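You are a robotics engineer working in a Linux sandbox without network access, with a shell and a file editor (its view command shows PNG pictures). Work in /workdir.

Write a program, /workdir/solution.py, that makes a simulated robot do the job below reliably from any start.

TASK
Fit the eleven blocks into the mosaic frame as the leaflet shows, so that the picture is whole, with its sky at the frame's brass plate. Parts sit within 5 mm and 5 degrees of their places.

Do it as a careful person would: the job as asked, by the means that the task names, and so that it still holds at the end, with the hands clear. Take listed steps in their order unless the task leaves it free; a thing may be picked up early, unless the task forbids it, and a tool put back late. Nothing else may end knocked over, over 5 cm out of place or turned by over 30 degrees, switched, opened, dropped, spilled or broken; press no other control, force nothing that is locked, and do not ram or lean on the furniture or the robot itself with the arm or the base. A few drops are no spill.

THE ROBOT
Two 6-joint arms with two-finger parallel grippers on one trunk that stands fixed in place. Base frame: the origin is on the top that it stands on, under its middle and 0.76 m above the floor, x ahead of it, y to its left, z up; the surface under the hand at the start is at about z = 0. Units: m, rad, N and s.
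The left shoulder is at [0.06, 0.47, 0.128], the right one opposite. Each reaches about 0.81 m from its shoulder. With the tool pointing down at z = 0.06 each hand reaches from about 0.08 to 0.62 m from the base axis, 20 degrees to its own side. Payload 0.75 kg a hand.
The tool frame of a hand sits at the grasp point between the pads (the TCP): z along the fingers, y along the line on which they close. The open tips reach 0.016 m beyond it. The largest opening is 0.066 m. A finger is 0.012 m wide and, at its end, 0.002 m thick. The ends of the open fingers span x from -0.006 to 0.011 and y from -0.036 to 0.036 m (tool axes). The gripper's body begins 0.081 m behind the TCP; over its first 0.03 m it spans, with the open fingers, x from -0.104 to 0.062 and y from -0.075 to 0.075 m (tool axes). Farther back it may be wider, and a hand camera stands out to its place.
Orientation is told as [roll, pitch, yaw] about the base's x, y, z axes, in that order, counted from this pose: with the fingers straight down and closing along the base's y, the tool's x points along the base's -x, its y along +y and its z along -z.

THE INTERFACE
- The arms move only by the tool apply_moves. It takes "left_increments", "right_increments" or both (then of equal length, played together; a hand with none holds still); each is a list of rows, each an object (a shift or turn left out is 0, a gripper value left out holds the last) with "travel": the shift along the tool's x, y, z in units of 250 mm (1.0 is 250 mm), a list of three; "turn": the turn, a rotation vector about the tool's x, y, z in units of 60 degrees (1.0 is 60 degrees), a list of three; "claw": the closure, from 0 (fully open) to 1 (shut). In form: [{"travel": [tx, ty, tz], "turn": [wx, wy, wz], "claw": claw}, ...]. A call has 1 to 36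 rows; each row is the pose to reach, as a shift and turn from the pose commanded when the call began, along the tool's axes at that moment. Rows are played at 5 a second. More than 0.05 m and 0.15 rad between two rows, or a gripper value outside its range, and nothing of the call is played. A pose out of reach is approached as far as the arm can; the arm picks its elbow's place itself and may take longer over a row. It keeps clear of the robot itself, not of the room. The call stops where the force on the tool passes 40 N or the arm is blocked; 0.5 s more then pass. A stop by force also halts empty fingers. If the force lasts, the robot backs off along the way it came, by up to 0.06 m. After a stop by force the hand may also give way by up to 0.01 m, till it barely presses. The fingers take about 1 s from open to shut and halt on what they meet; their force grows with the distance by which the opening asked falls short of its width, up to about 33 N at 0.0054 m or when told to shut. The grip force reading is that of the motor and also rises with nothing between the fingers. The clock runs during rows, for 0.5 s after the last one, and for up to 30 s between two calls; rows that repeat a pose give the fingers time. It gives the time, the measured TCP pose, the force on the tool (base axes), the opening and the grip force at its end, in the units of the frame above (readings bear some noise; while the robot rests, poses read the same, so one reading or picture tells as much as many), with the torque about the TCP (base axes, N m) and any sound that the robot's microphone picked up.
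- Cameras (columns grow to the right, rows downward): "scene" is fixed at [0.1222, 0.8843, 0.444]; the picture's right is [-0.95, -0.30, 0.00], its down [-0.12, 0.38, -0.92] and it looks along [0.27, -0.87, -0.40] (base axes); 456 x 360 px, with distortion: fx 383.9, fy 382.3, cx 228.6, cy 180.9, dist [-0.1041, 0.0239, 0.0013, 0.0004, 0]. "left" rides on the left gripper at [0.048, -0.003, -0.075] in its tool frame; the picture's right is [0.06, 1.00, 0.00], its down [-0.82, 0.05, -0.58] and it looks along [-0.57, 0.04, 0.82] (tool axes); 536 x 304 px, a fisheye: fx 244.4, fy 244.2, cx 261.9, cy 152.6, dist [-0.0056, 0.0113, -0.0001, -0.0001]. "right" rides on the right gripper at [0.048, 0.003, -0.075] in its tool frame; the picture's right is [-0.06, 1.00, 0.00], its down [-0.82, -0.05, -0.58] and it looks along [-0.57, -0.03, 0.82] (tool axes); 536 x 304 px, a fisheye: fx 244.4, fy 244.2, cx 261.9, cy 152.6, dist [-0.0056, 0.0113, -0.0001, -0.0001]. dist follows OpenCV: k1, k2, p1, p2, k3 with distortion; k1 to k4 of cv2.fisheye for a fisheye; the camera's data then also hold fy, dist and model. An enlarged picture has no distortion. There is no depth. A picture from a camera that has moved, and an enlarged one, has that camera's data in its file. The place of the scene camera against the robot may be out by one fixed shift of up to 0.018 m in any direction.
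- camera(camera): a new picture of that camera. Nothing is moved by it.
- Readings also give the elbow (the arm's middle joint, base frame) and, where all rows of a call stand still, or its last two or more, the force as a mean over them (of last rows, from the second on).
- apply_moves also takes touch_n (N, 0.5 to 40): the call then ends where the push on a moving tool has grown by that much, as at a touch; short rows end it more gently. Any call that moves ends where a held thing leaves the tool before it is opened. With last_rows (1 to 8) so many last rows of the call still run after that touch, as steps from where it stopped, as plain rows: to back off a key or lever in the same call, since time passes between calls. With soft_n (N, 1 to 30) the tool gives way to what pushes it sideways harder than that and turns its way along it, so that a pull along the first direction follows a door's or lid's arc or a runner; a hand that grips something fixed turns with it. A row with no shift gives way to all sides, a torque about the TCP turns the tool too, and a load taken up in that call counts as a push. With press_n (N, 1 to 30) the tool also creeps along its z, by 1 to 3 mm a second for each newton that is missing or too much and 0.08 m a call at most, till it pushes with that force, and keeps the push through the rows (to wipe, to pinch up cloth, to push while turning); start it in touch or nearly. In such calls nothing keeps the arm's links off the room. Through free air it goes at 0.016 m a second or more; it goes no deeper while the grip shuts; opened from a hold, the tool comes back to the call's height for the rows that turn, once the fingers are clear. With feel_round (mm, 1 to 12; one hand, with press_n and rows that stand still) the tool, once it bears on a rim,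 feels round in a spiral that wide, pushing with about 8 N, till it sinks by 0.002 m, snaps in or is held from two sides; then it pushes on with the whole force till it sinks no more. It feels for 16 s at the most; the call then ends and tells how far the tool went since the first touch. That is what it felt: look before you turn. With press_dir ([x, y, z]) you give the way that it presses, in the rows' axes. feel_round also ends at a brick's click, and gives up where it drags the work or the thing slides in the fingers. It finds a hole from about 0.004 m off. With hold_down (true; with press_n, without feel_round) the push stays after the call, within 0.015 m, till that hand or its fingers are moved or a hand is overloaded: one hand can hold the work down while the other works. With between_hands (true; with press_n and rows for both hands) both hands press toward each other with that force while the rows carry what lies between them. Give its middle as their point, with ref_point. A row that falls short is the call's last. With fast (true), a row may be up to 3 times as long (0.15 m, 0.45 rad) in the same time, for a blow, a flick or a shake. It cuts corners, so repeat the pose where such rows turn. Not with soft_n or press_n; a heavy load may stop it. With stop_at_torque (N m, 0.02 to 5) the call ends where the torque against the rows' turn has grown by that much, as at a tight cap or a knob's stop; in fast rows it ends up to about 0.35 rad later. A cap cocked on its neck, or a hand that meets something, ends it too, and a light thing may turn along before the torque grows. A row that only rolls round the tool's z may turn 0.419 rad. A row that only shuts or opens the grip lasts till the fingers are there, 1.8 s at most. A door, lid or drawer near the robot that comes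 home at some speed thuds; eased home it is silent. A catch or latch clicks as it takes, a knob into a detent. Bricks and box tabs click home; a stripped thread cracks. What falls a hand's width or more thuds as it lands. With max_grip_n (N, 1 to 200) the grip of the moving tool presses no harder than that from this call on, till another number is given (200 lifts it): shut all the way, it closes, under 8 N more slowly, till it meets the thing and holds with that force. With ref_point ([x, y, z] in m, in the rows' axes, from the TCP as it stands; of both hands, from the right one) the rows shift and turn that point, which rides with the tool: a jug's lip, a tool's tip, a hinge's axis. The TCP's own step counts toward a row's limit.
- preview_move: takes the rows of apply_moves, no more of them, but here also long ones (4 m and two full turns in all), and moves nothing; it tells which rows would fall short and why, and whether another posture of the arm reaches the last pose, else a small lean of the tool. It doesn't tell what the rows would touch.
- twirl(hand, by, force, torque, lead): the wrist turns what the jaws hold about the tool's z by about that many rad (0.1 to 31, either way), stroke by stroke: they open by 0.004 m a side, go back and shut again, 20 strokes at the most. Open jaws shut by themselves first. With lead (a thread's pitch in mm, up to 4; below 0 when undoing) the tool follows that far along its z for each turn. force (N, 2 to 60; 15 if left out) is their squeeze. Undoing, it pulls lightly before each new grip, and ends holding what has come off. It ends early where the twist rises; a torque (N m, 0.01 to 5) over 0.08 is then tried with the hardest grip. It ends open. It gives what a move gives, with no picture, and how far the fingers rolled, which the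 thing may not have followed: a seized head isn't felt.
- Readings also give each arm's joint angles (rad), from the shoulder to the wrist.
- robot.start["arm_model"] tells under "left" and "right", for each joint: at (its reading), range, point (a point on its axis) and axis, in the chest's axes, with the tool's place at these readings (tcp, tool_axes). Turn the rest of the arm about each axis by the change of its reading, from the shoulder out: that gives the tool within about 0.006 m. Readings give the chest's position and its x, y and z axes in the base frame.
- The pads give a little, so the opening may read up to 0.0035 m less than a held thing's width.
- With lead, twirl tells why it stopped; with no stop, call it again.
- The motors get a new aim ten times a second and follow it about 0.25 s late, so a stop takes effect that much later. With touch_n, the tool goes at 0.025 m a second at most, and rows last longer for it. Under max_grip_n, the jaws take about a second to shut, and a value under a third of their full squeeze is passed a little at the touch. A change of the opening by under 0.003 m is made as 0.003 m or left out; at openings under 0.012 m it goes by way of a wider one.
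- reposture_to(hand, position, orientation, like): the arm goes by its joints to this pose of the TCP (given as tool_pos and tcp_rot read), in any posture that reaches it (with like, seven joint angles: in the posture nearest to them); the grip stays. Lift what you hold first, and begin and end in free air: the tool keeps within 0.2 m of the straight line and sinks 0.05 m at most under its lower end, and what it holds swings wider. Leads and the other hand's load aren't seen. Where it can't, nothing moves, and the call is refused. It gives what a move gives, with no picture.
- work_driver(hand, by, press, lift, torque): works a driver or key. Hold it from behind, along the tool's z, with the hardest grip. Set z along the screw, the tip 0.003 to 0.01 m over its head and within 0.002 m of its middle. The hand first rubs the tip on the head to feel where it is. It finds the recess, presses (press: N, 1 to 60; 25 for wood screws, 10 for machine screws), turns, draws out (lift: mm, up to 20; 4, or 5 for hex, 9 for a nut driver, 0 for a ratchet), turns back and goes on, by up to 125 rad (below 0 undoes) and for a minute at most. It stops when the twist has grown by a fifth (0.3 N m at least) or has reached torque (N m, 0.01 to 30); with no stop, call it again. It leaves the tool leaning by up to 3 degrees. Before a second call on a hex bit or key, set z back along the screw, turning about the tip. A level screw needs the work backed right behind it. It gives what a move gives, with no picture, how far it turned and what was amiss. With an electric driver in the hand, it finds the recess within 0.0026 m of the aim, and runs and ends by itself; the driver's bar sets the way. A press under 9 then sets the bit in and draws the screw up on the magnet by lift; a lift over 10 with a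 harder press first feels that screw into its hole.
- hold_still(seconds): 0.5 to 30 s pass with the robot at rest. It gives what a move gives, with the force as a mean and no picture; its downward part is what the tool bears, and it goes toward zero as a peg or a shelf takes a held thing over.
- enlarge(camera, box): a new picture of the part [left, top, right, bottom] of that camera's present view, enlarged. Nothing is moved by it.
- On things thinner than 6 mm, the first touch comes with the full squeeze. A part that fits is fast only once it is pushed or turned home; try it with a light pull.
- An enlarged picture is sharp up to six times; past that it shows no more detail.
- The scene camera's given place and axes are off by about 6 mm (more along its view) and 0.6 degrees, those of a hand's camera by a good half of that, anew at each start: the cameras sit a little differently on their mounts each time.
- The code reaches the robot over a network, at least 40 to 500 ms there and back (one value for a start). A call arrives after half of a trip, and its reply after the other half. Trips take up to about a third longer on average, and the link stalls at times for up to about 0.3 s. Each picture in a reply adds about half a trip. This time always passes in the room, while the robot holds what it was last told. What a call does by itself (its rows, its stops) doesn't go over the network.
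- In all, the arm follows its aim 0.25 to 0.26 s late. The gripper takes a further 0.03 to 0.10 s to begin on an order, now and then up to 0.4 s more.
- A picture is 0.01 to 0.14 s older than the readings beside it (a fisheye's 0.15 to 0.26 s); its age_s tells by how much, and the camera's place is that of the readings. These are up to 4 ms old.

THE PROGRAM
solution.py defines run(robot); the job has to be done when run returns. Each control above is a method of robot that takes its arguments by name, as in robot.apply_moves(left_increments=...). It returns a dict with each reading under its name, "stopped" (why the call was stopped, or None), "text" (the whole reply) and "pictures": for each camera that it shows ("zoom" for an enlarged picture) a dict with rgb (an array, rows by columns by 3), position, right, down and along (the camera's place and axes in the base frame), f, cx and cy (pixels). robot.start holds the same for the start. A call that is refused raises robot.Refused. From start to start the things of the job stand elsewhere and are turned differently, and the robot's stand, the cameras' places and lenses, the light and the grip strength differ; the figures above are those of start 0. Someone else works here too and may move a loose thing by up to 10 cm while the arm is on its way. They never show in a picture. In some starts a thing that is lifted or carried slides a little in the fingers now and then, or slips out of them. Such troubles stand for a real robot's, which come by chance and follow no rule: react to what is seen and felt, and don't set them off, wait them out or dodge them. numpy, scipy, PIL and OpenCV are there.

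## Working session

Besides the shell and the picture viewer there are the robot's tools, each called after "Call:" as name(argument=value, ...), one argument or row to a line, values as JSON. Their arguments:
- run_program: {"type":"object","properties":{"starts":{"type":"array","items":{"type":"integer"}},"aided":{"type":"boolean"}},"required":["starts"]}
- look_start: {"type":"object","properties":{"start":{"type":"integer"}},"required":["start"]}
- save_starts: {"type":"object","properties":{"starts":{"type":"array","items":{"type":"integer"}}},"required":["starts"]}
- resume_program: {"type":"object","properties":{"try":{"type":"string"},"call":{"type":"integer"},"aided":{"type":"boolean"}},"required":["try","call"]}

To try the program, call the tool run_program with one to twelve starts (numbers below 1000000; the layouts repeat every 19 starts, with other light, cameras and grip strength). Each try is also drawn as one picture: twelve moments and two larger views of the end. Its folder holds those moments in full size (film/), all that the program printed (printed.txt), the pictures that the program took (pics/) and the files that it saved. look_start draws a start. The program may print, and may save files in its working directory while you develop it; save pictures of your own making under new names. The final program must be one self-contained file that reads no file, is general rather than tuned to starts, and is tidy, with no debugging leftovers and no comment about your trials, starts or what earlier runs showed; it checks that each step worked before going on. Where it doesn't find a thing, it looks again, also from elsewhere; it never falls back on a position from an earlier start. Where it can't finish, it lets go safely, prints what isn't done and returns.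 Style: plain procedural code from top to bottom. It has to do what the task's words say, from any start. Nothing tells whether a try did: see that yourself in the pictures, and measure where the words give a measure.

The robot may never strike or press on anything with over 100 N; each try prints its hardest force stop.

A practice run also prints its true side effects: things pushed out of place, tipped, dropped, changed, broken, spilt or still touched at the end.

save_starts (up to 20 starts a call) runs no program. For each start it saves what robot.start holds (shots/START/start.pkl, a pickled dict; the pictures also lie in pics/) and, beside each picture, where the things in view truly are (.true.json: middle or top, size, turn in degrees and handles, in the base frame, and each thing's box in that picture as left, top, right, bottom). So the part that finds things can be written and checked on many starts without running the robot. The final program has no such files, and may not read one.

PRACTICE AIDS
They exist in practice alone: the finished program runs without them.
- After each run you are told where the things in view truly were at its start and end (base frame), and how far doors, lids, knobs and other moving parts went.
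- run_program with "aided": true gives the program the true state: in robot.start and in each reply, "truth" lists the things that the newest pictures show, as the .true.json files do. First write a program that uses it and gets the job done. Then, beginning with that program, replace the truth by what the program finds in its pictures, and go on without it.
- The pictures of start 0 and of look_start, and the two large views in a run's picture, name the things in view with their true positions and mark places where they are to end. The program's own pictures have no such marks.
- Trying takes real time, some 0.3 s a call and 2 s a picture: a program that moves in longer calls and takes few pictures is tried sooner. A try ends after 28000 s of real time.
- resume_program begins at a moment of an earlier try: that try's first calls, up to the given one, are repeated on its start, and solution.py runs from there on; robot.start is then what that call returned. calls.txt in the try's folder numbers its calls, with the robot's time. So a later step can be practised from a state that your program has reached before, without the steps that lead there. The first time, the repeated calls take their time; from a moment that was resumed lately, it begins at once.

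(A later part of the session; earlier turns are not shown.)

View /workdir/runs/054_start1011/film.png

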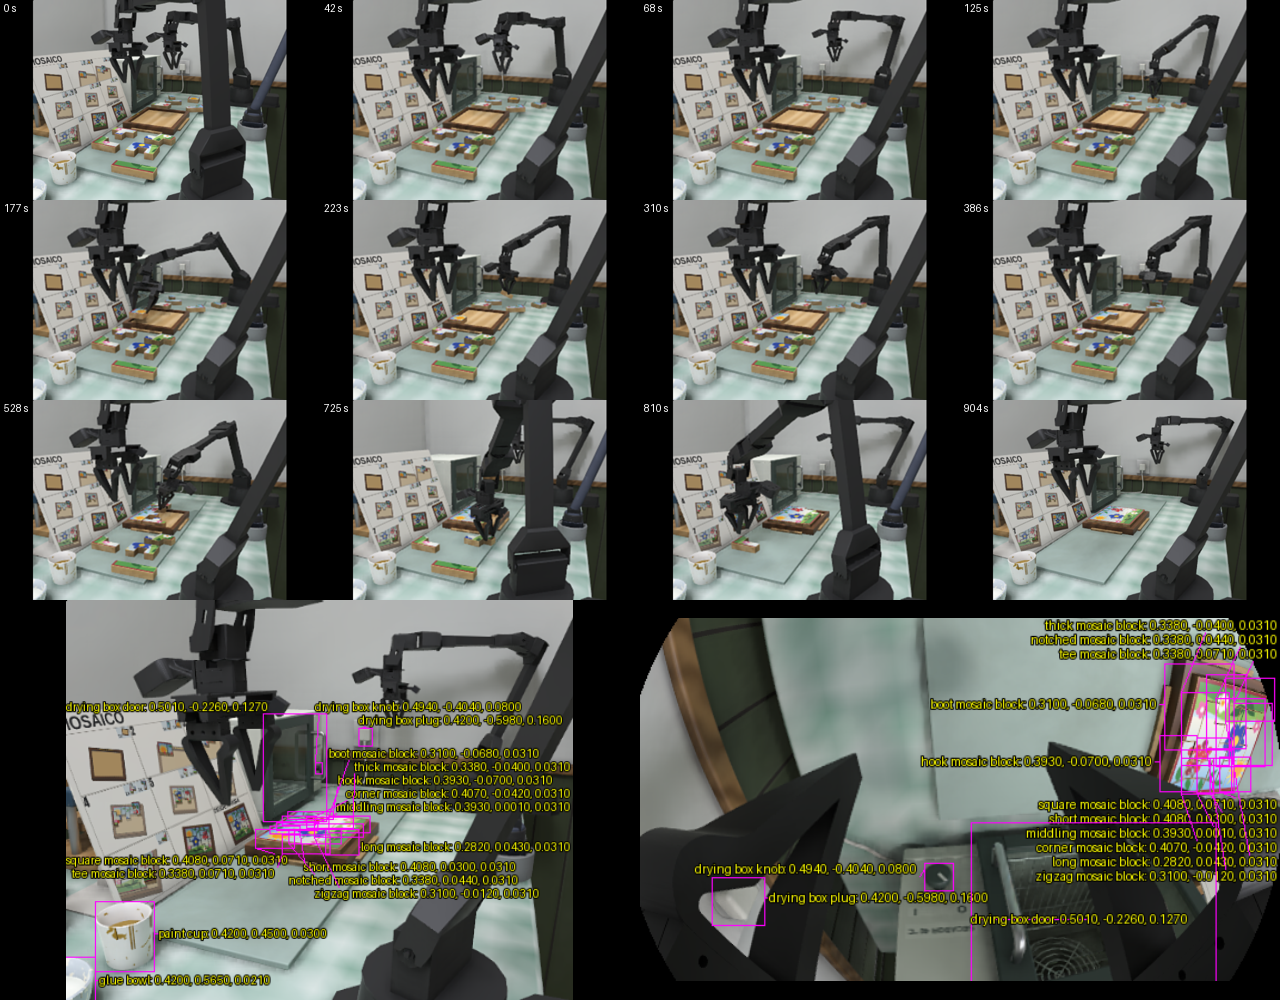

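Call:
run_program(
  starts=[1012,1013,1014,1015,1016,1017,1018,1019,1020,1021,1022,1023],
)

```text
start 1012: the program ran to its end; ended at 1030 s after 552 calls; force stops 0; side effects: none; picture: runs/055_start1012/film.png
truly, at the start (base frame, m): square mosaic block middle [0.218, -0.477, 0.01], turned -150.0 degrees; short mosaic block middle [0.426, -0.41, 0.017], turned 15.0 degrees; middling mosaic block middle [0.408, -0.27, 0.019], turned 92.0 degrees; corner mosaic block middle [0.127, -0.247, 0.01], turned 148.0 degrees; hook mosaic block middle [0.292, -0.185, 0.019], turned -89.0 degrees; tee mosaic block middle [0.408, 0.185, 0.019], turned 89.0 degrees; notched mosaic block middle [0.292, 0.273, 0.019], turned -88.0 degrees; thick mosaic block middle [0.408, -0.185, 0.019], turned 91.0 degrees; long mosaic block middle [0.294, 0.381, 0.019], turned -59.0 degrees; zigzag mosaic block middle [0.292, 0.185, 0.019], turned -92.0 degrees; boot mosaic block middle [0.408, 0.273, 0.019], turned 90.0 degrees; drying box door middle [0.501, -0.226, 0.127], turned to 0.0 degrees (shut 0.0, open 110.0); mosaic frame middle [0.35, 0.0, 0.021], turned -90.0 degrees; mosaic leaflet middle [0.555, 0.18, 0.143], turned -90.0 degrees; mosaic work board middle [0.35, 0.0, 0.008], turned -90.0 degrees; drying box knob middle [0.494, -0.404, 0.08], turned to -35.0 degrees (shut -35.0, open 35.0)
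truly, at the end (base frame, m): square mosaic block middle [0.408, 0.072, 0.031], turned -90.0 degrees; short mosaic block middle [0.408, 0.03, 0.031], turned -90.0 degrees; middling mosaic block middle [0.394, 0.001, 0.031], turned -90.0 degrees; corner mosaic block middle [0.408, -0.042, 0.031], turned -90.0 degrees; hook mosaic block middle [0.394, -0.07, 0.031], turned -90.0 degrees; tee mosaic block middle [0.338, 0.071, 0.031], turned -90.0 degrees; notched mosaic block middle [0.338, 0.043, 0.031], turned -90.0 degrees; thick mosaic block middle [0.338, -0.04, 0.031], turned -91.0 degrees; long mosaic block middle [0.282, 0.044, 0.031], turned -91.0 degrees; zigzag mosaic block middle [0.309, -0.012, 0.031], turned -91.0 degrees; boot mosaic block middle [0.309, -0.067, 0.031], turned -90.0 degrees; drying box plug middle [0.42, -0.598, 0.16], turned 180.0 degrees; paint cup middle [0.42, 0.45, 0.03], turned -90.0 degrees; drying box knob middle [0.494, -0.404, 0.08], turned to -35.0 degrees (shut -35.0, open 35.0); drying box door middle [0.501, -0.226, 0.127], turned to 0.0 degrees (shut 0.0, open 110.0); glue bowl middle [0.42, 0.565, 0.021], turned -90.0 degrees
truly, parts that move: drying box door turns from 0 (shut) to 110 (open) degrees: 0 at the start, 0 to 0 on the way, 0 at the end; drying box knob turns from -35 (shut) to 35 (open) degrees: -35 at the start, -35 to -35 on the way, -35 at the end
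Setback: the left arm was stopped: stopped in row 5 (left hand): the held thing left the tool; the commanded pose is now the measured one.
The picture is whole.

start 1013: the program ran to its end; ended at 799 s after 501 calls; force stops 0; side effects: none; picture: runs/055_start1013/film.png
truly, at the start (base frame, m): square mosaic block middle [0.219, -0.487, 0.017], turned -172.0 degrees; short mosaic block middle [0.396, -0.512, 0.014], turned 91.0 degrees; middling mosaic block middle [0.401, -0.405, 0.019], turned 7.0 degrees; corner mosaic block middle [0.229, -0.379, 0.019], turned -8.0 degrees; hook mosaic block middle [0.281, -0.281, 0.019], turned 101.0 degrees; tee mosaic block middle [0.408, 0.085, 0.019], turned 89.0 degrees; notched mosaic block middle [0.292, 0.173, 0.019], turned -88.0 degrees; thick mosaic block middle [0.408, -0.285, 0.019], turned 91.0 degrees; long mosaic block middle [0.267, 0.319, 0.016], turned 135.0 degrees; zigzag mosaic block middle [0.292, 0.085, 0.019], turned -92.0 degrees; boot mosaic block middle [0.408, 0.173, 0.019], turned 90.0 degrees; drying box door middle [0.501, -0.326, 0.127], turned to 0.0 degrees (shut 0.0, open 110.0); mosaic frame middle [0.35, -0.1, 0.021], turned -90.0 degrees; mosaic work board middle [0.35, -0.1, 0.008], turned -90.0 degrees; mosaic leaflet middle [0.555, 0.08, 0.143], turned -90.0 degrees; drying box knob middle [0.494, -0.504, 0.08], turned to -35.0 degrees (shut -35.0, open 35.0)
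truly, at the end (base frame, m): square mosaic block middle [0.408, -0.028, 0.031], turned -90.0 degrees; short mosaic block middle [0.408, -0.069, 0.031], turned -90.0 degrees; middling mosaic block middle [0.394, -0.097, 0.031], turned -90.0 degrees; corner mosaic block middle [0.408, -0.139, 0.031], turned -90.0 degrees; hook mosaic block middle [0.394, -0.169, 0.031], turned -90.0 degrees; tee mosaic block middle [0.339, -0.028, 0.031], turned -90.0 degrees; notched mosaic block middle [0.339, -0.055, 0.031], turned -90.0 degrees; thick mosaic block middle [0.339, -0.138, 0.031], turned -90.0 degrees; long mosaic block middle [0.282, -0.056, 0.031], turned -90.0 degrees; zigzag mosaic block middle [0.31, -0.111, 0.031], turned -90.0 degrees; boot mosaic block middle [0.31, -0.167, 0.031], turned -90.0 degrees; drying box door middle [0.501, -0.326, 0.127], turned to 0.0 degrees (shut 0.0, open 110.0); paint cup middle [0.42, 0.35, 0.03], turned -90.0 degrees; glue bowl middle [0.42, 0.465, 0.021], turned -90.0 degrees; drying box knob middle [0.494, -0.504, 0.08], turned to -35.0 degrees (shut -35.0, open 35.0); bead jar lid middle [0.57, 0.36, 0.087], turned -90.0 degrees
truly, parts that move: drying box door turns from 0 (shut) to 110 (open) degrees: 0 at the start, 0 to 0 on the way, 0 at the end; drying box knob turns from -35 (shut) to 35 (open) degrees: -35 at the start, -35 to -35 on the way, -35 at the end
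Setback: the notched block caught on a neighbour.
The picture is whole.

start 1014: the program ran to its end; ended at 768 s after 532 calls; force stops 0; side effects: none; picture: runs/055_start1014/film.png
truly, at the start (base frame, m): square mosaic block middle [0.266, -0.366, 0.019], turned -178.0 degrees; short mosaic block middle [0.398, -0.416, 0.015], turned 60.0 degrees; middling mosaic block middle [0.467, -0.276, 0.019], turned 178.0 degrees; corner mosaic block middle [0.247, -0.271, 0.019], turned -157.0 degrees; hook mosaic block middle [0.292, -0.185, 0.019], turned -89.0 degrees; tee mosaic block middle [0.425, 0.177, 0.019], turned -170.0 degrees; notched mosaic block middle [0.292, 0.273, 0.019], turned -88.0 degrees; thick mosaic block middle [0.408, -0.185, 0.019], turned 91.0 degrees; long mosaic block middle [0.324, 0.418, 0.017], turned 83.0 degrees; zigzag mosaic block middle [0.292, 0.185, 0.019], turned -92.0 degrees; boot mosaic block middle [0.417, 0.353, 0.019], turned 72.0 degrees; drying box door middle [0.501, -0.226, 0.127], turned to 0.0 degrees (shut 0.0, open 110.0); mosaic frame middle [0.35, 0.0, 0.021], turned -90.0 degrees; mosaic work board middle [0.35, 0.0, 0.008], turned -90.0 degrees; mosaic leaflet middle [0.555, 0.18, 0.143], turned -90.0 degrees; paint cup middle [0.42, 0.45, 0.03], turned -90.0 degrees
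truly, at the end (base frame, m): square mosaic block middle [0.408, 0.072, 0.031], turned -90.0 degrees; short mosaic block middle [0.408, 0.031, 0.031], turned -90.0 degrees; middling mosaic block middle [0.394, 0.002, 0.031], turned -91.0 degrees; corner mosaic block middle [0.408, -0.041, 0.031], turned -90.0 degrees; hook mosaic block middle [0.394, -0.069, 0.031], turned -90.0 degrees; tee mosaic block middle [0.339, 0.071, 0.031], turned -90.0 degrees; notched mosaic block middle [0.339, 0.044, 0.031], turned -90.0 degrees; thick mosaic block middle [0.339, -0.039, 0.031], turned -90.0 degrees; long mosaic block middle [0.283, 0.044, 0.031], turned -90.0 degrees; zigzag mosaic block middle [0.31, -0.011, 0.031], turned -90.0 degrees; boot mosaic block middle [0.311, -0.067, 0.031], turned -90.0 degrees; paint cup middle [0.42, 0.45, 0.03], turned -90.0 degrees; drying box plug middle [0.42, -0.598, 0.16], turned 180.0 degrees; drying box knob middle [0.494, -0.404, 0.08], turned to -35.0 degrees (shut -35.0, open 35.0); drying box door middle [0.501, -0.226, 0.127], turned to 0.0 degrees (shut 0.0, open 110.0); glue bowl middle [0.42, 0.565, 0.021], turned -90.0 degrees
truly, parts that move: drying box door turns from 0 (shut) to 110 (open) degrees: 0 at the start, 0 to 0 on the way, 0 at the end; drying box knob turns from -35 (shut) to 35 (open) degrees: -35 at the start, -35 to -35 on the way, -35 at the end
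Setback: the boot block lies differently than was thought.
The picture is whole.

start 1015: the program ran to its end; ended at 725 s after 473 calls; force stops 0; side effects: none; picture: runs/055_start1015/film.png
truly, at the start (base frame, m): square mosaic block middle [0.239, -0.463, 0.017], turned 147.0 degrees; short mosaic block middle [0.387, -0.437, 0.019], turned 156.0 degrees; middling mosaic block middle [0.358, -0.32, 0.019], turned 92.0 degrees; corner mosaic block middle [0.197, -0.318, 0.019], turned 139.0 degrees; hook mosaic block middle [0.242, -0.235, 0.019], turned -89.0 degrees; tee mosaic block middle [0.358, 0.135, 0.019], turned 89.0 degrees; notched mosaic block middle [0.223, 0.234, 0.019], turned 16.0 degrees; thick mosaic block middle [0.358, -0.235, 0.019], turned 91.0 degrees; long mosaic block middle [0.269, 0.375, 0.016], turned 84.0 degrees; zigzag mosaic block middle [0.242, 0.135, 0.019], turned -92.0 degrees; boot mosaic block middle [0.363, 0.271, 0.019], turned 124.0 degrees; drying box door middle [0.451, -0.276, 0.127], turned to 0.0 degrees (shut 0.0, open 110.0); mosaic leaflet middle [0.505, 0.13, 0.143], turned -90.0 degrees; mosaic frame middle [0.3, -0.05, 0.021], turned -90.0 degrees; mosaic work board middle [0.3, -0.05, 0.008], turned -90.0 degrees; press screw middle [0.67, 0.119, 0.203], turned to 0.0 degrees (shut 0.0, open 1620.0)
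truly, at the end (base frame, m): square mosaic block middle [0.36, 0.025, 0.031], turned -90.0 degrees; short mosaic block middle [0.36, -0.016, 0.031], turned -90.0 degrees; middling mosaic block middle [0.345, -0.046, 0.031], turned -91.0 degrees; corner mosaic block middle [0.36, -0.088, 0.031], turned -89.0 degrees; hook mosaic block middle [0.346, -0.116, 0.031], turned -90.0 degrees; tee mosaic block middle [0.29, 0.024, 0.031], turned -90.0 degrees; notched mosaic block middle [0.29, -0.003, 0.031], turned -90.0 degrees; thick mosaic block middle [0.29, -0.086, 0.031], turned -91.0 degrees; long mosaic block middle [0.234, -0.003, 0.031], turned -90.0 degrees; zigzag mosaic block middle [0.261, -0.058, 0.031], turned -90.0 degrees; boot mosaic block middle [0.262, -0.114, 0.031], turned -91.0 degrees; paint cup middle [0.37, 0.4, 0.03], turned -90.0 degrees; drying box knob middle [0.444, -0.454, 0.08], turned to -35.0 degrees (shut -35.0, open 35.0); drying box door middle [0.451, -0.276, 0.127], turned to 0.0 degrees (shut 0.0, open 110.0); glue bowl middle [0.37, 0.515, 0.021], turned -90.0 degrees; bead jar lid middle [0.52, 0.41, 0.087], turned -90.0 degrees
truly, parts that move: drying box door turns from 0 (shut) to 110 (open) degrees: 0 at the start, 0 to 0 on the way, 0 at the end; press screw turns from 0 (shut) to 1620 (open) degrees: 0 at the start, 0 to 0 on the way, 0 at the end; drying box knob turns from -35 (shut) to 35 (open) degrees: -35 at the start, -35 to -35 on the way, -35 at the end
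Setback: the left arm was stopped: stopped in row 5 (left hand): the held thing left the tool; the commanded pose is now the measured one.
Setback: the left arm was stopped: stopped in row 14 (left hand): the held thing left the tool; the commanded pose is now the measured one.
The picture is whole.

start 1016: the program ran to its end; ended at 644 s after 478 calls; force stops 0; side effects: none; picture: runs/055_start1016/film.png
truly, at the start (base frame, m): square mosaic block middle [0.288, -0.379, 0.019], turned 142.0 degrees; short mosaic block middle [0.375, -0.363, 0.019], turned 48.0 degrees; middling mosaic block middle [0.408, -0.27, 0.019], turned 92.0 degrees; corner mosaic block middle [0.188, -0.233, 0.01], turned -112.0 degrees; hook mosaic block middle [0.303, -0.202, 0.019], turned 128.0 degrees; tee mosaic block middle [0.408, 0.185, 0.019], turned 89.0 degrees; notched mosaic block middle [0.292, 0.273, 0.019], turned -88.0 degrees; thick mosaic block middle [0.432, -0.171, 0.019], turned 85.0 degrees; long mosaic block middle [0.266, 0.423, 0.016], turned -78.0 degrees; zigzag mosaic block middle [0.267, 0.182, 0.019], turned -10.0 degrees; boot mosaic block middle [0.392, 0.323, 0.019], turned -23.0 degrees; mosaic leaflet middle [0.555, 0.18, 0.143], turned -90.0 degrees; mosaic frame middle [0.35, 0.0, 0.021], turned -90.0 degrees; drying box door middle [0.501, -0.226, 0.127], turned to 0.0 degrees (shut 0.0, open 110.0); mosaic work board middle [0.35, 0.0, 0.008], turned -90.0 degrees; paint cup middle [0.42, 0.45, 0.03], turned -90.0 degrees
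truly, at the end (base frame, m): square mosaic block middle [0.407, 0.072, 0.031], turned -90.0 degrees; short mosaic block middle [0.407, 0.03, 0.031], turned -90.0 degrees; middling mosaic block middle [0.393, 0.002, 0.031], turned -90.0 degrees; corner mosaic block middle [0.407, -0.042, 0.031], turned -89.0 degrees; hook mosaic block middle [0.393, -0.069, 0.031], turned -90.0 degrees; tee mosaic block middle [0.338, 0.071, 0.031], turned -90.0 degrees; notched mosaic block middle [0.338, 0.044, 0.031], turned -90.0 degrees; thick mosaic block middle [0.338, -0.04, 0.031], turned -90.0 degrees; long mosaic block middle [0.281, 0.044, 0.031], turned -91.0 degrees; zigzag mosaic block middle [0.309, -0.012, 0.031], turned -91.0 degrees; boot mosaic block middle [0.308, -0.067, 0.031], turned -91.0 degrees; paint cup middle [0.42, 0.45, 0.03], turned -90.0 degrees; drying box knob middle [0.494, -0.404, 0.08], turned to -35.0 degrees (shut -35.0, open 35.0); drying box plug middle [0.42, -0.598, 0.16], turned 180.0 degrees; drying box door middle [0.501, -0.226, 0.127], turned to 0.0 degrees (shut 0.0, open 110.0); glue bowl middle [0.42, 0.565, 0.021], turned -90.0 degrees
truly, parts that move: drying box door turns from 0 (shut) to 110 (open) degrees: 0 at the start, 0 to 0 on the way, 0 at the end; drying box knob turns from -35 (shut) to 35 (open) degrees: -35 at the start, -35 to -35 on the way, -35 at the end
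The picture is whole.

start 1017: the program ran to its end; ended at 753 s after 446 calls; force stops 0; side effects: none; picture: runs/055_start1017/film.png
truly, at the start (base frame, m): square mosaic block middle [0.253, -0.46, 0.019], turned -60.0 degrees; short mosaic block middle [0.438, -0.42, 0.019], turned -152.0 degrees; middling mosaic block middle [0.451, -0.355, 0.019], turned -81.0 degrees; corner mosaic block middle [0.238, -0.376, 0.019], turned 167.0 degrees; hook mosaic block middle [0.32, -0.329, 0.019], turned -1.0 degrees; tee mosaic block middle [0.408, 0.085, 0.019], turned 89.0 degrees; notched mosaic block middle [0.292, 0.173, 0.019], turned -88.0 degrees; thick mosaic block middle [0.408, -0.285, 0.019], turned 91.0 degrees; long mosaic block middle [0.292, 0.258, 0.019], turned -15.0 degrees; zigzag mosaic block middle [0.296, 0.098, 0.019], turned -89.0 degrees; boot mosaic block middle [0.408, 0.173, 0.019], turned 90.0 degrees; mosaic leaflet middle [0.555, 0.08, 0.143], turned -90.0 degrees; mosaic frame middle [0.35, -0.1, 0.021], turned -90.0 degrees; mosaic work board middle [0.35, -0.1, 0.008], turned -90.0 degrees; drying box door middle [0.501, -0.326, 0.127], turned to 0.0 degrees (shut 0.0, open 110.0); paint cup middle [0.42, 0.35, 0.03], turned -90.0 degrees
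truly, at the end (base frame, m): square mosaic block middle [0.408, -0.028, 0.031], turned -90.0 degrees; short mosaic block middle [0.408, -0.07, 0.031], turned -90.0 degrees; middling mosaic block middle [0.394, -0.097, 0.031], turned -90.0 degrees; corner mosaic block middle [0.408, -0.139, 0.031], turned -90.0 degrees; hook mosaic block middle [0.394, -0.169, 0.031], turned -90.0 degrees; tee mosaic block middle [0.339, -0.029, 0.031], turned -90.0 degrees; notched mosaic block middle [0.339, -0.056, 0.031], turned -90.0 degrees; thick mosaic block middle [0.339, -0.139, 0.031], turned -90.0 degrees; long mosaic block middle [0.283, -0.056, 0.031], turned -90.0 degrees; zigzag mosaic block middle [0.311, -0.111, 0.031], turned -90.0 degrees; boot mosaic block middle [0.31, -0.167, 0.031], turned -90.0 degrees; drying box door middle [0.501, -0.326, 0.127], turned to -0.0 degrees (shut 0.0, open 110.0); paint cup middle [0.42, 0.35, 0.03], turned -90.0 degrees; glue bowl middle [0.42, 0.465, 0.021], turned -90.0 degrees; drying box knob middle [0.494, -0.504, 0.08], turned to -35.0 degrees (shut -35.0, open 35.0); bead jar lid middle [0.57, 0.36, 0.087], turned -90.0 degrees
truly, parts that move: drying box door turns from 0 (shut) to 110 (open) degrees: 0 at the start, 0 to 0 on the way, -0 at the end; drying box knob turns from -35 (shut) to 35 (open) degrees: -35 at the start, -35 to -35 on the way, -35 at the end
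The picture is whole.

start 1018: the program ran to its end; ended at 880 s after 539 calls; force stops 0; side effects: none; picture: runs/055_start1018/film.png
truly, at the start (base frame, m): square mosaic block middle [0.233, -0.481, 0.015], turned -42.0 degrees; short mosaic block middle [0.345, -0.404, 0.019], turned 97.0 degrees; middling mosaic block middle [0.358, -0.32, 0.019], turned 92.0 degrees; corner mosaic block middle [0.24, -0.32, 0.019], turned -2.0 degrees; hook mosaic block middle [0.19, -0.233, 0.019], turned -178.0 degrees; tee mosaic block middle [0.358, 0.135, 0.019], turned 89.0 degrees; notched mosaic block middle [0.242, 0.223, 0.019], turned -88.0 degrees; thick mosaic block middle [0.358, -0.235, 0.019], turned 91.0 degrees; long mosaic block middle [0.32, 0.302, 0.019], turned 180.0 degrees; zigzag mosaic block middle [0.242, 0.135, 0.019], turned -92.0 degrees; boot mosaic block middle [0.358, 0.223, 0.019], turned 90.0 degrees; drying box door middle [0.451, -0.276, 0.127], turned to 0.0 degrees (shut 0.0, open 110.0); mosaic leaflet middle [0.505, 0.13, 0.143], turned -90.0 degrees; drying box knob middle [0.444, -0.454, 0.08], turned to -35.0 degrees (shut -35.0, open 35.0); mosaic frame middle [0.3, -0.05, 0.021], turned -90.0 degrees; mosaic work board middle [0.3, -0.05, 0.008], turned -90.0 degrees
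truly, at the end (base frame, m): square mosaic block middle [0.359, 0.024, 0.031], turned -90.0 degrees; short mosaic block middle [0.359, -0.017, 0.031], turned -90.0 degrees; middling mosaic block middle [0.345, -0.046, 0.031], turned -90.0 degrees; corner mosaic block middle [0.359, -0.087, 0.031], turned -90.0 degrees; hook mosaic block middle [0.345, -0.117, 0.031], turned -90.0 degrees; tee mosaic block middle [0.289, 0.023, 0.031], turned -90.0 degrees; notched mosaic block middle [0.289, -0.004, 0.031], turned -90.0 degrees; thick mosaic block middle [0.289, -0.087, 0.031], turned -90.0 degrees; long mosaic block middle [0.233, -0.004, 0.031], turned -90.0 degrees; zigzag mosaic block middle [0.261, -0.059, 0.031], turned -90.0 degrees; boot mosaic block middle [0.261, -0.115, 0.031], turned -91.0 degrees; paint cup middle [0.37, 0.4, 0.03], turned -90.0 degrees; drying box knob middle [0.444, -0.454, 0.08], turned to -35.0 degrees (shut -35.0, open 35.0); drying box door middle [0.451, -0.276, 0.127], turned to 0.0 degrees (shut 0.0, open 110.0); glue bowl middle [0.37, 0.515, 0.021], turned -90.0 degrees; drying box plug middle [0.37, -0.648, 0.16], turned 180.0 degrees
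truly, parts that move: drying box door turns from 0 (shut) to 110 (open) degrees: 0 at the start, 0 to 0 on the way, 0 at the end; drying box knob turns from -35 (shut) to 35 (open) degrees: -35 at the start, -35 to -35 on the way, -35 at the end
Setback: the right arm was stopped: stopped in row 6 (right hand): the held thing left the tool; the commanded pose is now the measured one.
Setback: the boot block lies differently than was thought.
The picture is whole.

start 1019: the program ran to its end; ended at 631 s after 471 calls; force stops 0; side effects: none; picture: runs/055_start1019/film.png
truly, at the start (base frame, m): square mosaic block middle [0.264, -0.528, 0.015], turned -141.0 degrees; short mosaic block middle [0.39, -0.515, 0.014], turned 92.0 degrees; middling mosaic block middle [0.436, -0.358, 0.019], turned -61.0 degrees; corner mosaic block middle [0.29, -0.37, 0.019], turned -2.0 degrees; hook mosaic block middle [0.283, -0.278, 0.019], turned 159.0 degrees; tee mosaic block middle [0.425, 0.06, 0.019], turned -90.0 degrees; notched mosaic block middle [0.292, 0.173, 0.019], turned -88.0 degrees; thick mosaic block middle [0.408, -0.285, 0.019], turned 91.0 degrees; long mosaic block middle [0.269, 0.293, 0.019], turned -52.0 degrees; zigzag mosaic block middle [0.292, 0.085, 0.019], turned -92.0 degrees; boot mosaic block middle [0.408, 0.173, 0.019], turned 90.0 degrees; mosaic leaflet middle [0.555, 0.08, 0.143], turned -90.0 degrees; mosaic frame middle [0.35, -0.1, 0.021], turned -90.0 degrees; mosaic work board middle [0.35, -0.1, 0.008], turned -90.0 degrees; drying box door middle [0.501, -0.326, 0.127], turned to 0.0 degrees (shut 0.0, open 110.0); paint cup middle [0.42, 0.35, 0.03], turned -90.0 degrees
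truly, at the end (base frame, m): square mosaic block middle [0.408, -0.029, 0.031], turned -90.0 degrees; short mosaic block middle [0.408, -0.07, 0.031], turned -90.0 degrees; middling mosaic block middle [0.393, -0.098, 0.031], turned -90.0 degrees; corner mosaic block middle [0.408, -0.141, 0.031], turned -90.0 degrees; hook mosaic block middle [0.394, -0.17, 0.031], turned -90.0 degrees; tee mosaic block middle [0.338, -0.029, 0.031], turned -90.0 degrees; notched mosaic block middle [0.338, -0.057, 0.031], turned -90.0 degrees; thick mosaic block middle [0.338, -0.14, 0.031], turned -90.0 degrees; long mosaic block middle [0.282, -0.057, 0.031], turned -90.0 degrees; zigzag mosaic block middle [0.31, -0.112, 0.031], turned -90.0 degrees; boot mosaic block middle [0.31, -0.168, 0.031], turned -90.0 degrees; drying box door middle [0.501, -0.326, 0.127], turned to 0.0 degrees (shut 0.0, open 110.0); paint cup middle [0.42, 0.35, 0.03], turned -90.0 degrees; glue bowl middle [0.42, 0.465, 0.021], turned -90.0 degrees; drying box knob middle [0.494, -0.504, 0.08], turned to -35.0 degrees (shut -35.0, open 35.0); bead jar lid middle [0.57, 0.36, 0.087], turned -90.0 degrees
truly, parts that move: drying box door turns from 0 (shut) to 110 (open) degrees: 0 at the start, 0 to 0 on the way, 0 at the end; drying box knob turns from -35 (shut) to 35 (open) degrees: -35 at the start, -35 to -35 on the way, -35 at the end
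The picture is whole.

start 1020: the program ran to its end; ended at 755 s after 516 calls; force stops 0; side effects: none; picture: runs/055_start1020/film.png
truly, at the start (base frame, m): square mosaic block middle [0.28, -0.377, 0.019], turned -123.0 degrees; short mosaic block middle [0.397, -0.41, 0.017], turned 5.0 degrees; middling mosaic block middle [0.438, -0.276, 0.019], turned 4.0 degrees; corner mosaic block middle [0.135, -0.291, 0.01], turned 151.0 degrees; hook mosaic block middle [0.311, -0.205, 0.019], turned -158.0 degrees; tee mosaic block middle [0.396, 0.185, 0.019], turned -82.0 degrees; notched mosaic block middle [0.292, 0.273, 0.019], turned -88.0 degrees; thick mosaic block middle [0.408, -0.185, 0.019], turned 91.0 degrees; long mosaic block middle [0.327, 0.364, 0.019], turned -151.0 degrees; zigzag mosaic block middle [0.292, 0.185, 0.019], turned -92.0 degrees; boot mosaic block middle [0.408, 0.273, 0.019], turned 90.0 degrees; drying box door middle [0.501, -0.226, 0.127], turned to 0.0 degrees (shut 0.0, open 110.0); mosaic frame middle [0.35, 0.0, 0.021], turned -90.0 degrees; mosaic work board middle [0.35, 0.0, 0.008], turned -90.0 degrees; mosaic leaflet middle [0.555, 0.18, 0.143], turned -90.0 degrees; paint cup middle [0.42, 0.45, 0.03], turned -90.0 degrees
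truly, at the end (base frame, m): square mosaic block middle [0.408, 0.074, 0.031], turned -90.0 degrees; short mosaic block middle [0.408, 0.033, 0.031], turned -90.0 degrees; middling mosaic block middle [0.394, 0.003, 0.031], turned -90.0 degrees; corner mosaic block middle [0.408, -0.039, 0.031], turned -90.0 degrees; hook mosaic block middle [0.394, -0.068, 0.031], turned -90.0 degrees; tee mosaic block middle [0.339, 0.073, 0.031], turned -90.0 degrees; notched mosaic block middle [0.339, 0.045, 0.031], turned -90.0 degrees; thick mosaic block middle [0.339, -0.038, 0.031], turned -90.0 degrees; long mosaic block middle [0.284, 0.046, 0.031], turned -90.0 degrees; zigzag mosaic block middle [0.311, -0.01, 0.031], turned -90.0 degrees; boot mosaic block middle [0.311, -0.065, 0.031], turned -91.0 degrees; paint cup middle [0.42, 0.45, 0.03], turned -90.0 degrees; drying box plug middle [0.42, -0.598, 0.16], turned 180.0 degrees; drying box knob middle [0.494, -0.404, 0.08], turned to -35.0 degrees (shut -35.0, open 35.0); drying box door middle [0.501, -0.226, 0.127], turned to 0.0 degrees (shut 0.0, open 110.0); glue bowl middle [0.42, 0.565, 0.021], turned -90.0 degrees
truly, parts that move: drying box door turns from 0 (shut) to 110 (open) degrees: 0 at the start, 0 to 0 on the way, 0 at the end; drying box knob turns from -35 (shut) to 35 (open) degrees: -35 at the start, -35 to -35 on the way, -35 at the end
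Setback: the hook block lies differently than was thought.
The picture is whole.

start 1021: the program ran to its end; ended at 800 s after 523 calls; force stops 0; side effects: none; picture: runs/055_start1021/film.png
truly, at the start (base frame, m): square mosaic block middle [0.22, -0.425, 0.017], turned 45.0 degrees; short mosaic block middle [0.319, -0.427, 0.019], turned 46.0 degrees; middling mosaic block middle [0.472, -0.379, 0.019], turned -161.0 degrees; corner mosaic block middle [0.273, -0.33, 0.019], turned 33.0 degrees; hook mosaic block middle [0.292, -0.235, 0.019], turned -89.0 degrees; tee mosaic block middle [0.395, 0.129, 0.019], turned 61.0 degrees; notched mosaic block middle [0.305, 0.25, 0.019], turned -171.0 degrees; thick mosaic block middle [0.436, -0.238, 0.019], turned 103.0 degrees; long mosaic block middle [0.314, 0.345, 0.019], turned 166.0 degrees; zigzag mosaic block middle [0.283, 0.136, 0.019], turned -2.0 degrees; boot mosaic block middle [0.408, 0.223, 0.019], turned 90.0 degrees; mosaic leaflet middle [0.555, 0.13, 0.143], turned -90.0 degrees; mosaic frame middle [0.35, -0.05, 0.021], turned -90.0 degrees; mosaic work board middle [0.35, -0.05, 0.008], turned -90.0 degrees; drying box door middle [0.501, -0.276, 0.127], turned to -0.0 degrees (shut 0.0, open 110.0); paint cup middle [0.42, 0.4, 0.03], turned -90.0 degrees
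truly, at the end (base frame, m): square mosaic block middle [0.408, 0.022, 0.031], turned -90.0 degrees; short mosaic block middle [0.408, -0.019, 0.031], turned -90.0 degrees; middling mosaic block middle [0.394, -0.048, 0.031], turned -90.0 degrees; corner mosaic block middle [0.408, -0.09, 0.031], turned -89.0 degrees; hook mosaic block middle [0.394, -0.119, 0.031], turned -90.0 degrees; tee mosaic block middle [0.339, 0.022, 0.031], turned -90.0 degrees; notched mosaic block middle [0.339, -0.005, 0.031], turned -90.0 degrees; thick mosaic block middle [0.338, -0.089, 0.031], turned -90.0 degrees; long mosaic block middle [0.283, -0.006, 0.031], turned -90.0 degrees; zigzag mosaic block middle [0.31, -0.061, 0.031], turned -90.0 degrees; boot mosaic block middle [0.31, -0.116, 0.031], turned -90.0 degrees; paint cup middle [0.42, 0.4, 0.03], turned -90.0 degrees; drying box knob middle [0.494, -0.454, 0.08], turned to -35.0 degrees (shut -35.0, open 35.0); drying box door middle [0.501, -0.276, 0.127], turned to -0.0 degrees (shut 0.0, open 110.0); glue bowl middle [0.42, 0.515, 0.021], turned -90.0 degrees; drying box plug middle [0.42, -0.648, 0.16], turned 180.0 degrees
truly, parts that move: drying box door turns from 0 (shut) to 110 (open) degrees: -0 at the start, -0 to -0 on the way, -0 at the end; drying box knob turns from -35 (shut) to 35 (open) degrees: -35 at the start, -35 to -35 on the way, -35 at the end
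Setback: the right arm was stopped: stopped in row 4 (right hand): the held thing left the tool; the commanded pose is now the measured one.
The picture is whole.

start 1022: the program ran to its end; ended at 863 s after 489 calls; force stops 0; side effects: none; picture: runs/055_start1022/film.png
truly, at the start (base frame, m): square mosaic block middle [0.242, -0.541, 0.01], turned 180.0 degrees; short mosaic block middle [0.467, -0.431, 0.019], turned -88.0 degrees; middling mosaic block middle [0.408, -0.37, 0.019], turned 92.0 degrees; corner mosaic block middle [0.246, -0.396, 0.019], turned -112.0 degrees; hook mosaic block middle [0.292, -0.285, 0.019], turned -89.0 degrees; tee mosaic block middle [0.408, 0.085, 0.019], turned 89.0 degrees; notched mosaic block middle [0.292, 0.173, 0.019], turned -88.0 degrees; thick mosaic block middle [0.408, -0.285, 0.019], turned 91.0 degrees; long mosaic block middle [0.296, 0.272, 0.019], turned 81.0 degrees; zigzag mosaic block middle [0.271, 0.07, 0.019], turned 118.0 degrees; boot mosaic block middle [0.408, 0.173, 0.019], turned 90.0 degrees; mosaic frame middle [0.35, -0.1, 0.021], turned -90.0 degrees; mosaic work board middle [0.35, -0.1, 0.008], turned -90.0 degrees; drying box door middle [0.501, -0.326, 0.127], turned to -0.0 degrees (shut 0.0, open 110.0); mosaic leaflet middle [0.555, 0.08, 0.143], turned -90.0 degrees; paint cup middle [0.42, 0.35, 0.03], turned -90.0 degrees
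truly, at the end (base frame, m): square mosaic block middle [0.409, -0.026, 0.031], turned -90.0 degrees; short mosaic block middle [0.409, -0.067, 0.031], turned -90.0 degrees; middling mosaic block middle [0.395, -0.095, 0.031], turned -90.0 degrees; corner mosaic block middle [0.41, -0.137, 0.031], turned -90.0 degrees; hook mosaic block middle [0.396, -0.167, 0.031], turned -90.0 degrees; tee mosaic block middle [0.34, -0.026, 0.031], turned -90.0 degrees; notched mosaic block middle [0.34, -0.053, 0.031], turned -90.0 degrees; thick mosaic block middle [0.34, -0.136, 0.031], turned -90.0 degrees; long mosaic block middle [0.284, -0.054, 0.031], turned -90.0 degrees; zigzag mosaic block middle [0.312, -0.109, 0.031], turned -90.0 degrees; boot mosaic block middle [0.312, -0.164, 0.031], turned -89.0 degrees; drying box door middle [0.501, -0.326, 0.127], turned to -0.0 degrees (shut 0.0, open 110.0); paint cup middle [0.42, 0.35, 0.03], turned -90.0 degrees; glue bowl middle [0.42, 0.465, 0.021], turned -90.0 degrees; drying box knob middle [0.494, -0.504, 0.08], turned to -35.0 degrees (shut -35.0, open 35.0); bead jar lid middle [0.57, 0.36, 0.087], turned -90.0 degrees
truly, parts that move: drying box door turns from 0 (shut) to 110 (open) degrees: -0 at the start, -0 to -0 on the way, -0 at the end; drying box knob turns from -35 (shut) to 35 (open) degrees: -35 at the start, -35 to -35 on the way, -35 at the end
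Setback: the zigzag block lies differently than was thought.
Setback: the left arm was stopped: stopped in row 11 (left hand): the held thing left the tool; the commanded pose is now the measured one.
The picture is whole.

start 1023: the program ran to its end; ended at 757 s after 528 calls; force stops 0; side effects: none; picture: runs/055_start1023/film.png
truly, at the start (base frame, m): square mosaic block middle [0.25, -0.468, 0.01], turned -71.0 degrees; short mosaic block middle [0.353, -0.387, 0.019], turned 100.0 degrees; middling mosaic block middle [0.408, -0.27, 0.019], turned 92.0 degrees; corner mosaic block middle [0.17, -0.332, 0.01], turned -56.0 degrees; hook mosaic block middle [0.278, -0.207, 0.019], turned -64.0 degrees; tee mosaic block middle [0.408, 0.185, 0.019], turned 89.0 degrees; notched mosaic block middle [0.292, 0.273, 0.019], turned -88.0 degrees; thick mosaic block middle [0.408, -0.185, 0.019], turned 91.0 degrees; long mosaic block middle [0.266, 0.383, 0.019], turned 40.0 degrees; zigzag mosaic block middle [0.302, 0.166, 0.019], turned -84.0 degrees; boot mosaic block middle [0.427, 0.319, 0.019], turned 178.0 degrees; drying box door middle [0.501, -0.226, 0.127], turned to 0.0 degrees (shut 0.0, open 110.0); mosaic frame middle [0.35, 0.0, 0.021], turned -90.0 degrees; mosaic leaflet middle [0.555, 0.18, 0.143], turned -90.0 degrees; mosaic work board middle [0.35, 0.0, 0.008], turned -90.0 degrees; paint cup middle [0.42, 0.45, 0.03], turned -90.0 degrees
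truly, at the end (base frame, m): square mosaic block middle [0.408, 0.072, 0.031], turned -90.0 degrees; short mosaic block middle [0.408, 0.031, 0.031], turned -90.0 degrees; middling mosaic block middle [0.394, 0.004, 0.031], turned -90.0 degrees; corner mosaic block middle [0.408, -0.041, 0.031], turned -89.0 degrees; hook mosaic block middle [0.394, -0.069, 0.031], turned -90.0 degrees; tee mosaic block middle [0.339, 0.072, 0.031], turned -89.0 degrees; notched mosaic block middle [0.339, 0.045, 0.031], turned -89.0 degrees; thick mosaic block middle [0.339, -0.038, 0.031], turned -89.0 degrees; long mosaic block middle [0.283, 0.044, 0.031], turned -90.0 degrees; zigzag mosaic block middle [0.311, -0.011, 0.031], turned -89.0 degrees; boot mosaic block middle [0.311, -0.067, 0.031], turned -89.0 degrees; paint cup middle [0.42, 0.45, 0.03], turned -90.0 degrees; drying box plug middle [0.42, -0.598, 0.16], turned 180.0 degrees; drying box knob middle [0.494, -0.404, 0.08], turned to -35.0 degrees (shut -35.0, open 35.0); drying box door middle [0.501, -0.226, 0.127], turned to 0.0 degrees (shut 0.0, open 110.0); glue bowl middle [0.42, 0.565, 0.021], turned -90.0 degrees
truly, parts that move: drying box door turns from 0 (shut) to 110 (open) degrees: 0 at the start, 0 to 0 on the way, 0 at the end; drying box knob turns from -35 (shut) to 35 (open) degrees: -35 at the start, -35 to -35 on the way, -35 at the end
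Setback: the right arm was stopped: stopped in row 1 (right hand): the held thing left the tool; the commanded pose is now the measured one.
Setback: the thick block lies differently than was thought.
Setback: out of the left arm's reach.
The picture is whole.
```

```bash
cd /workdir && ls runs/055_start1015 && cat > /tmp/chk.py <<'EOF'
import numpy as np
nom=np.array([(56,70),(56,28),(42,0),(56,-42),(42,-70),(-14,70),(-14,42),(-14,-42),(-70,42),(-42,-14),(-42,-70)],float)
R={
1012:((350,0),[408,72,408,30,394,1,408,-42,394,-70,338,71,338,43,338,-40,282,44,309,-12,309,-67]),
1013:((350,-100),[408,-28,408,-69,394,-97,408,-139,394,-169,339,-28,339,-55,339,-138,282,-56,310,-111,310,-167]),
1014:((350,0),[408,72,408,31,394,2,408,-41,394,-69,339,71,339,44,339,-39,283,44,310,-11,311,-67]),
1015:((300,-50),[360,25,360,-16,345,-46,360,-88,346,-116,290,24,290,-3,290,-86,234,-3,261,-58,262,-114]),
1016:((350,0),[407,72,407,30,393,2,407,-42,393,-69,338,71,338,44,338,-40,281,44,309,-12,308,-67]),
1017:((350,-100),[408,-28,408,-70,394,-97,408,-139,394,-169,339,-29,339,-56,339,-139,283,-56,311,-111,310,-167]),
1018:((300,-50),[359,24,359,-17,345,-46,359,-87,345,-117,289,23,289,-4,289,-87,233,-4,261,-59,261,-115]),
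1019:((350,-100),[408,-29,408,-70,393,-98,408,-141,394,-170,338,-29,338,-57,338,-140,282,-57,310,-112,310,-168]),
1020:((350,0),[408,74,408,33,394,3,408,-39,394,-68,339,73,339,45,339,-38,284,46,311,-10,311,-65]),
1021:((350,-50),[408,22,408,-19,394,-48,408,-90,394,-119,339,22,339,-5,338,-89,283,-6,310,-61,310,-116]),
1022:((350,-100),[409,-26,409,-67,395,-95,410,-137,396,-167,340,-26,340,-53,340,-136,284,-54,312,-109,312,-164]),
1023:((350,0),[408,72,408,31,394,4,408,-41,394,-69,339,72,339,45,339,-38,283,44,311,-11,311,-67]),
}
for s,(f,v) in R.items():
    d=np.array(v,float).reshape(-1,2)-f-nom
    m=d.mean(0)
    print(s,'common shift',m.round(1),'worst after shift %.1f'%np.hypot(*(d-m).T).max(),'worst vs frame at START %.1f'%np.hypot(*d.T).max())
EOF
python3 /tmp/chk.py; grep -n "rub\|drift" solution.py | head -30
```

```text
calls.txt
film
film.png
pics
printed.txt
solution.py
1012 common shift [1.8 1.5] worst after shift 1.7 worst vs frame at START 3.2
1013 common shift [2.3 2.6] worst after shift 1.7 worst vs frame at START 5.0
1014 common shift [2.5 2.1] worst after shift 1.2 worst vs frame at START 4.2
1015 common shift [3.8 5. ] worst after shift 1.3 worst vs frame at START 7.2
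1016 common shift [1.2 1.7] worst after shift 1.7 worst vs frame at START 3.0
1017 common shift [2.5 2.3] worst after shift 1.4 worst vs frame at START 4.2
1018 common shift [3.  4.3] worst after shift 1.3 worst vs frame at START 5.8
1019 common shift [1.9 1.4] worst after shift 1.4 worst vs frame at START 2.8
1020 common shift [2.6 3.6] worst after shift 1.8 worst vs frame at START 5.8
1021 common shift [2.3 2.5] worst after shift 1.6 worst vs frame at START 4.5
1022 common shift [3.7 4.7] worst after shift 1.7 worst vs frame at START 7.2
1023 common shift [2.5 2.5] worst after shift 1.6 worst vs frame at START 5.0
1945:        rub = [shifted(raised(arm, tool, -0.005), job.mosaic[:3, :3] @ tightest * size * MM)
1947:        follow(job, arm, line(job, arm, rub, 0.002) or [arm.joints])
```

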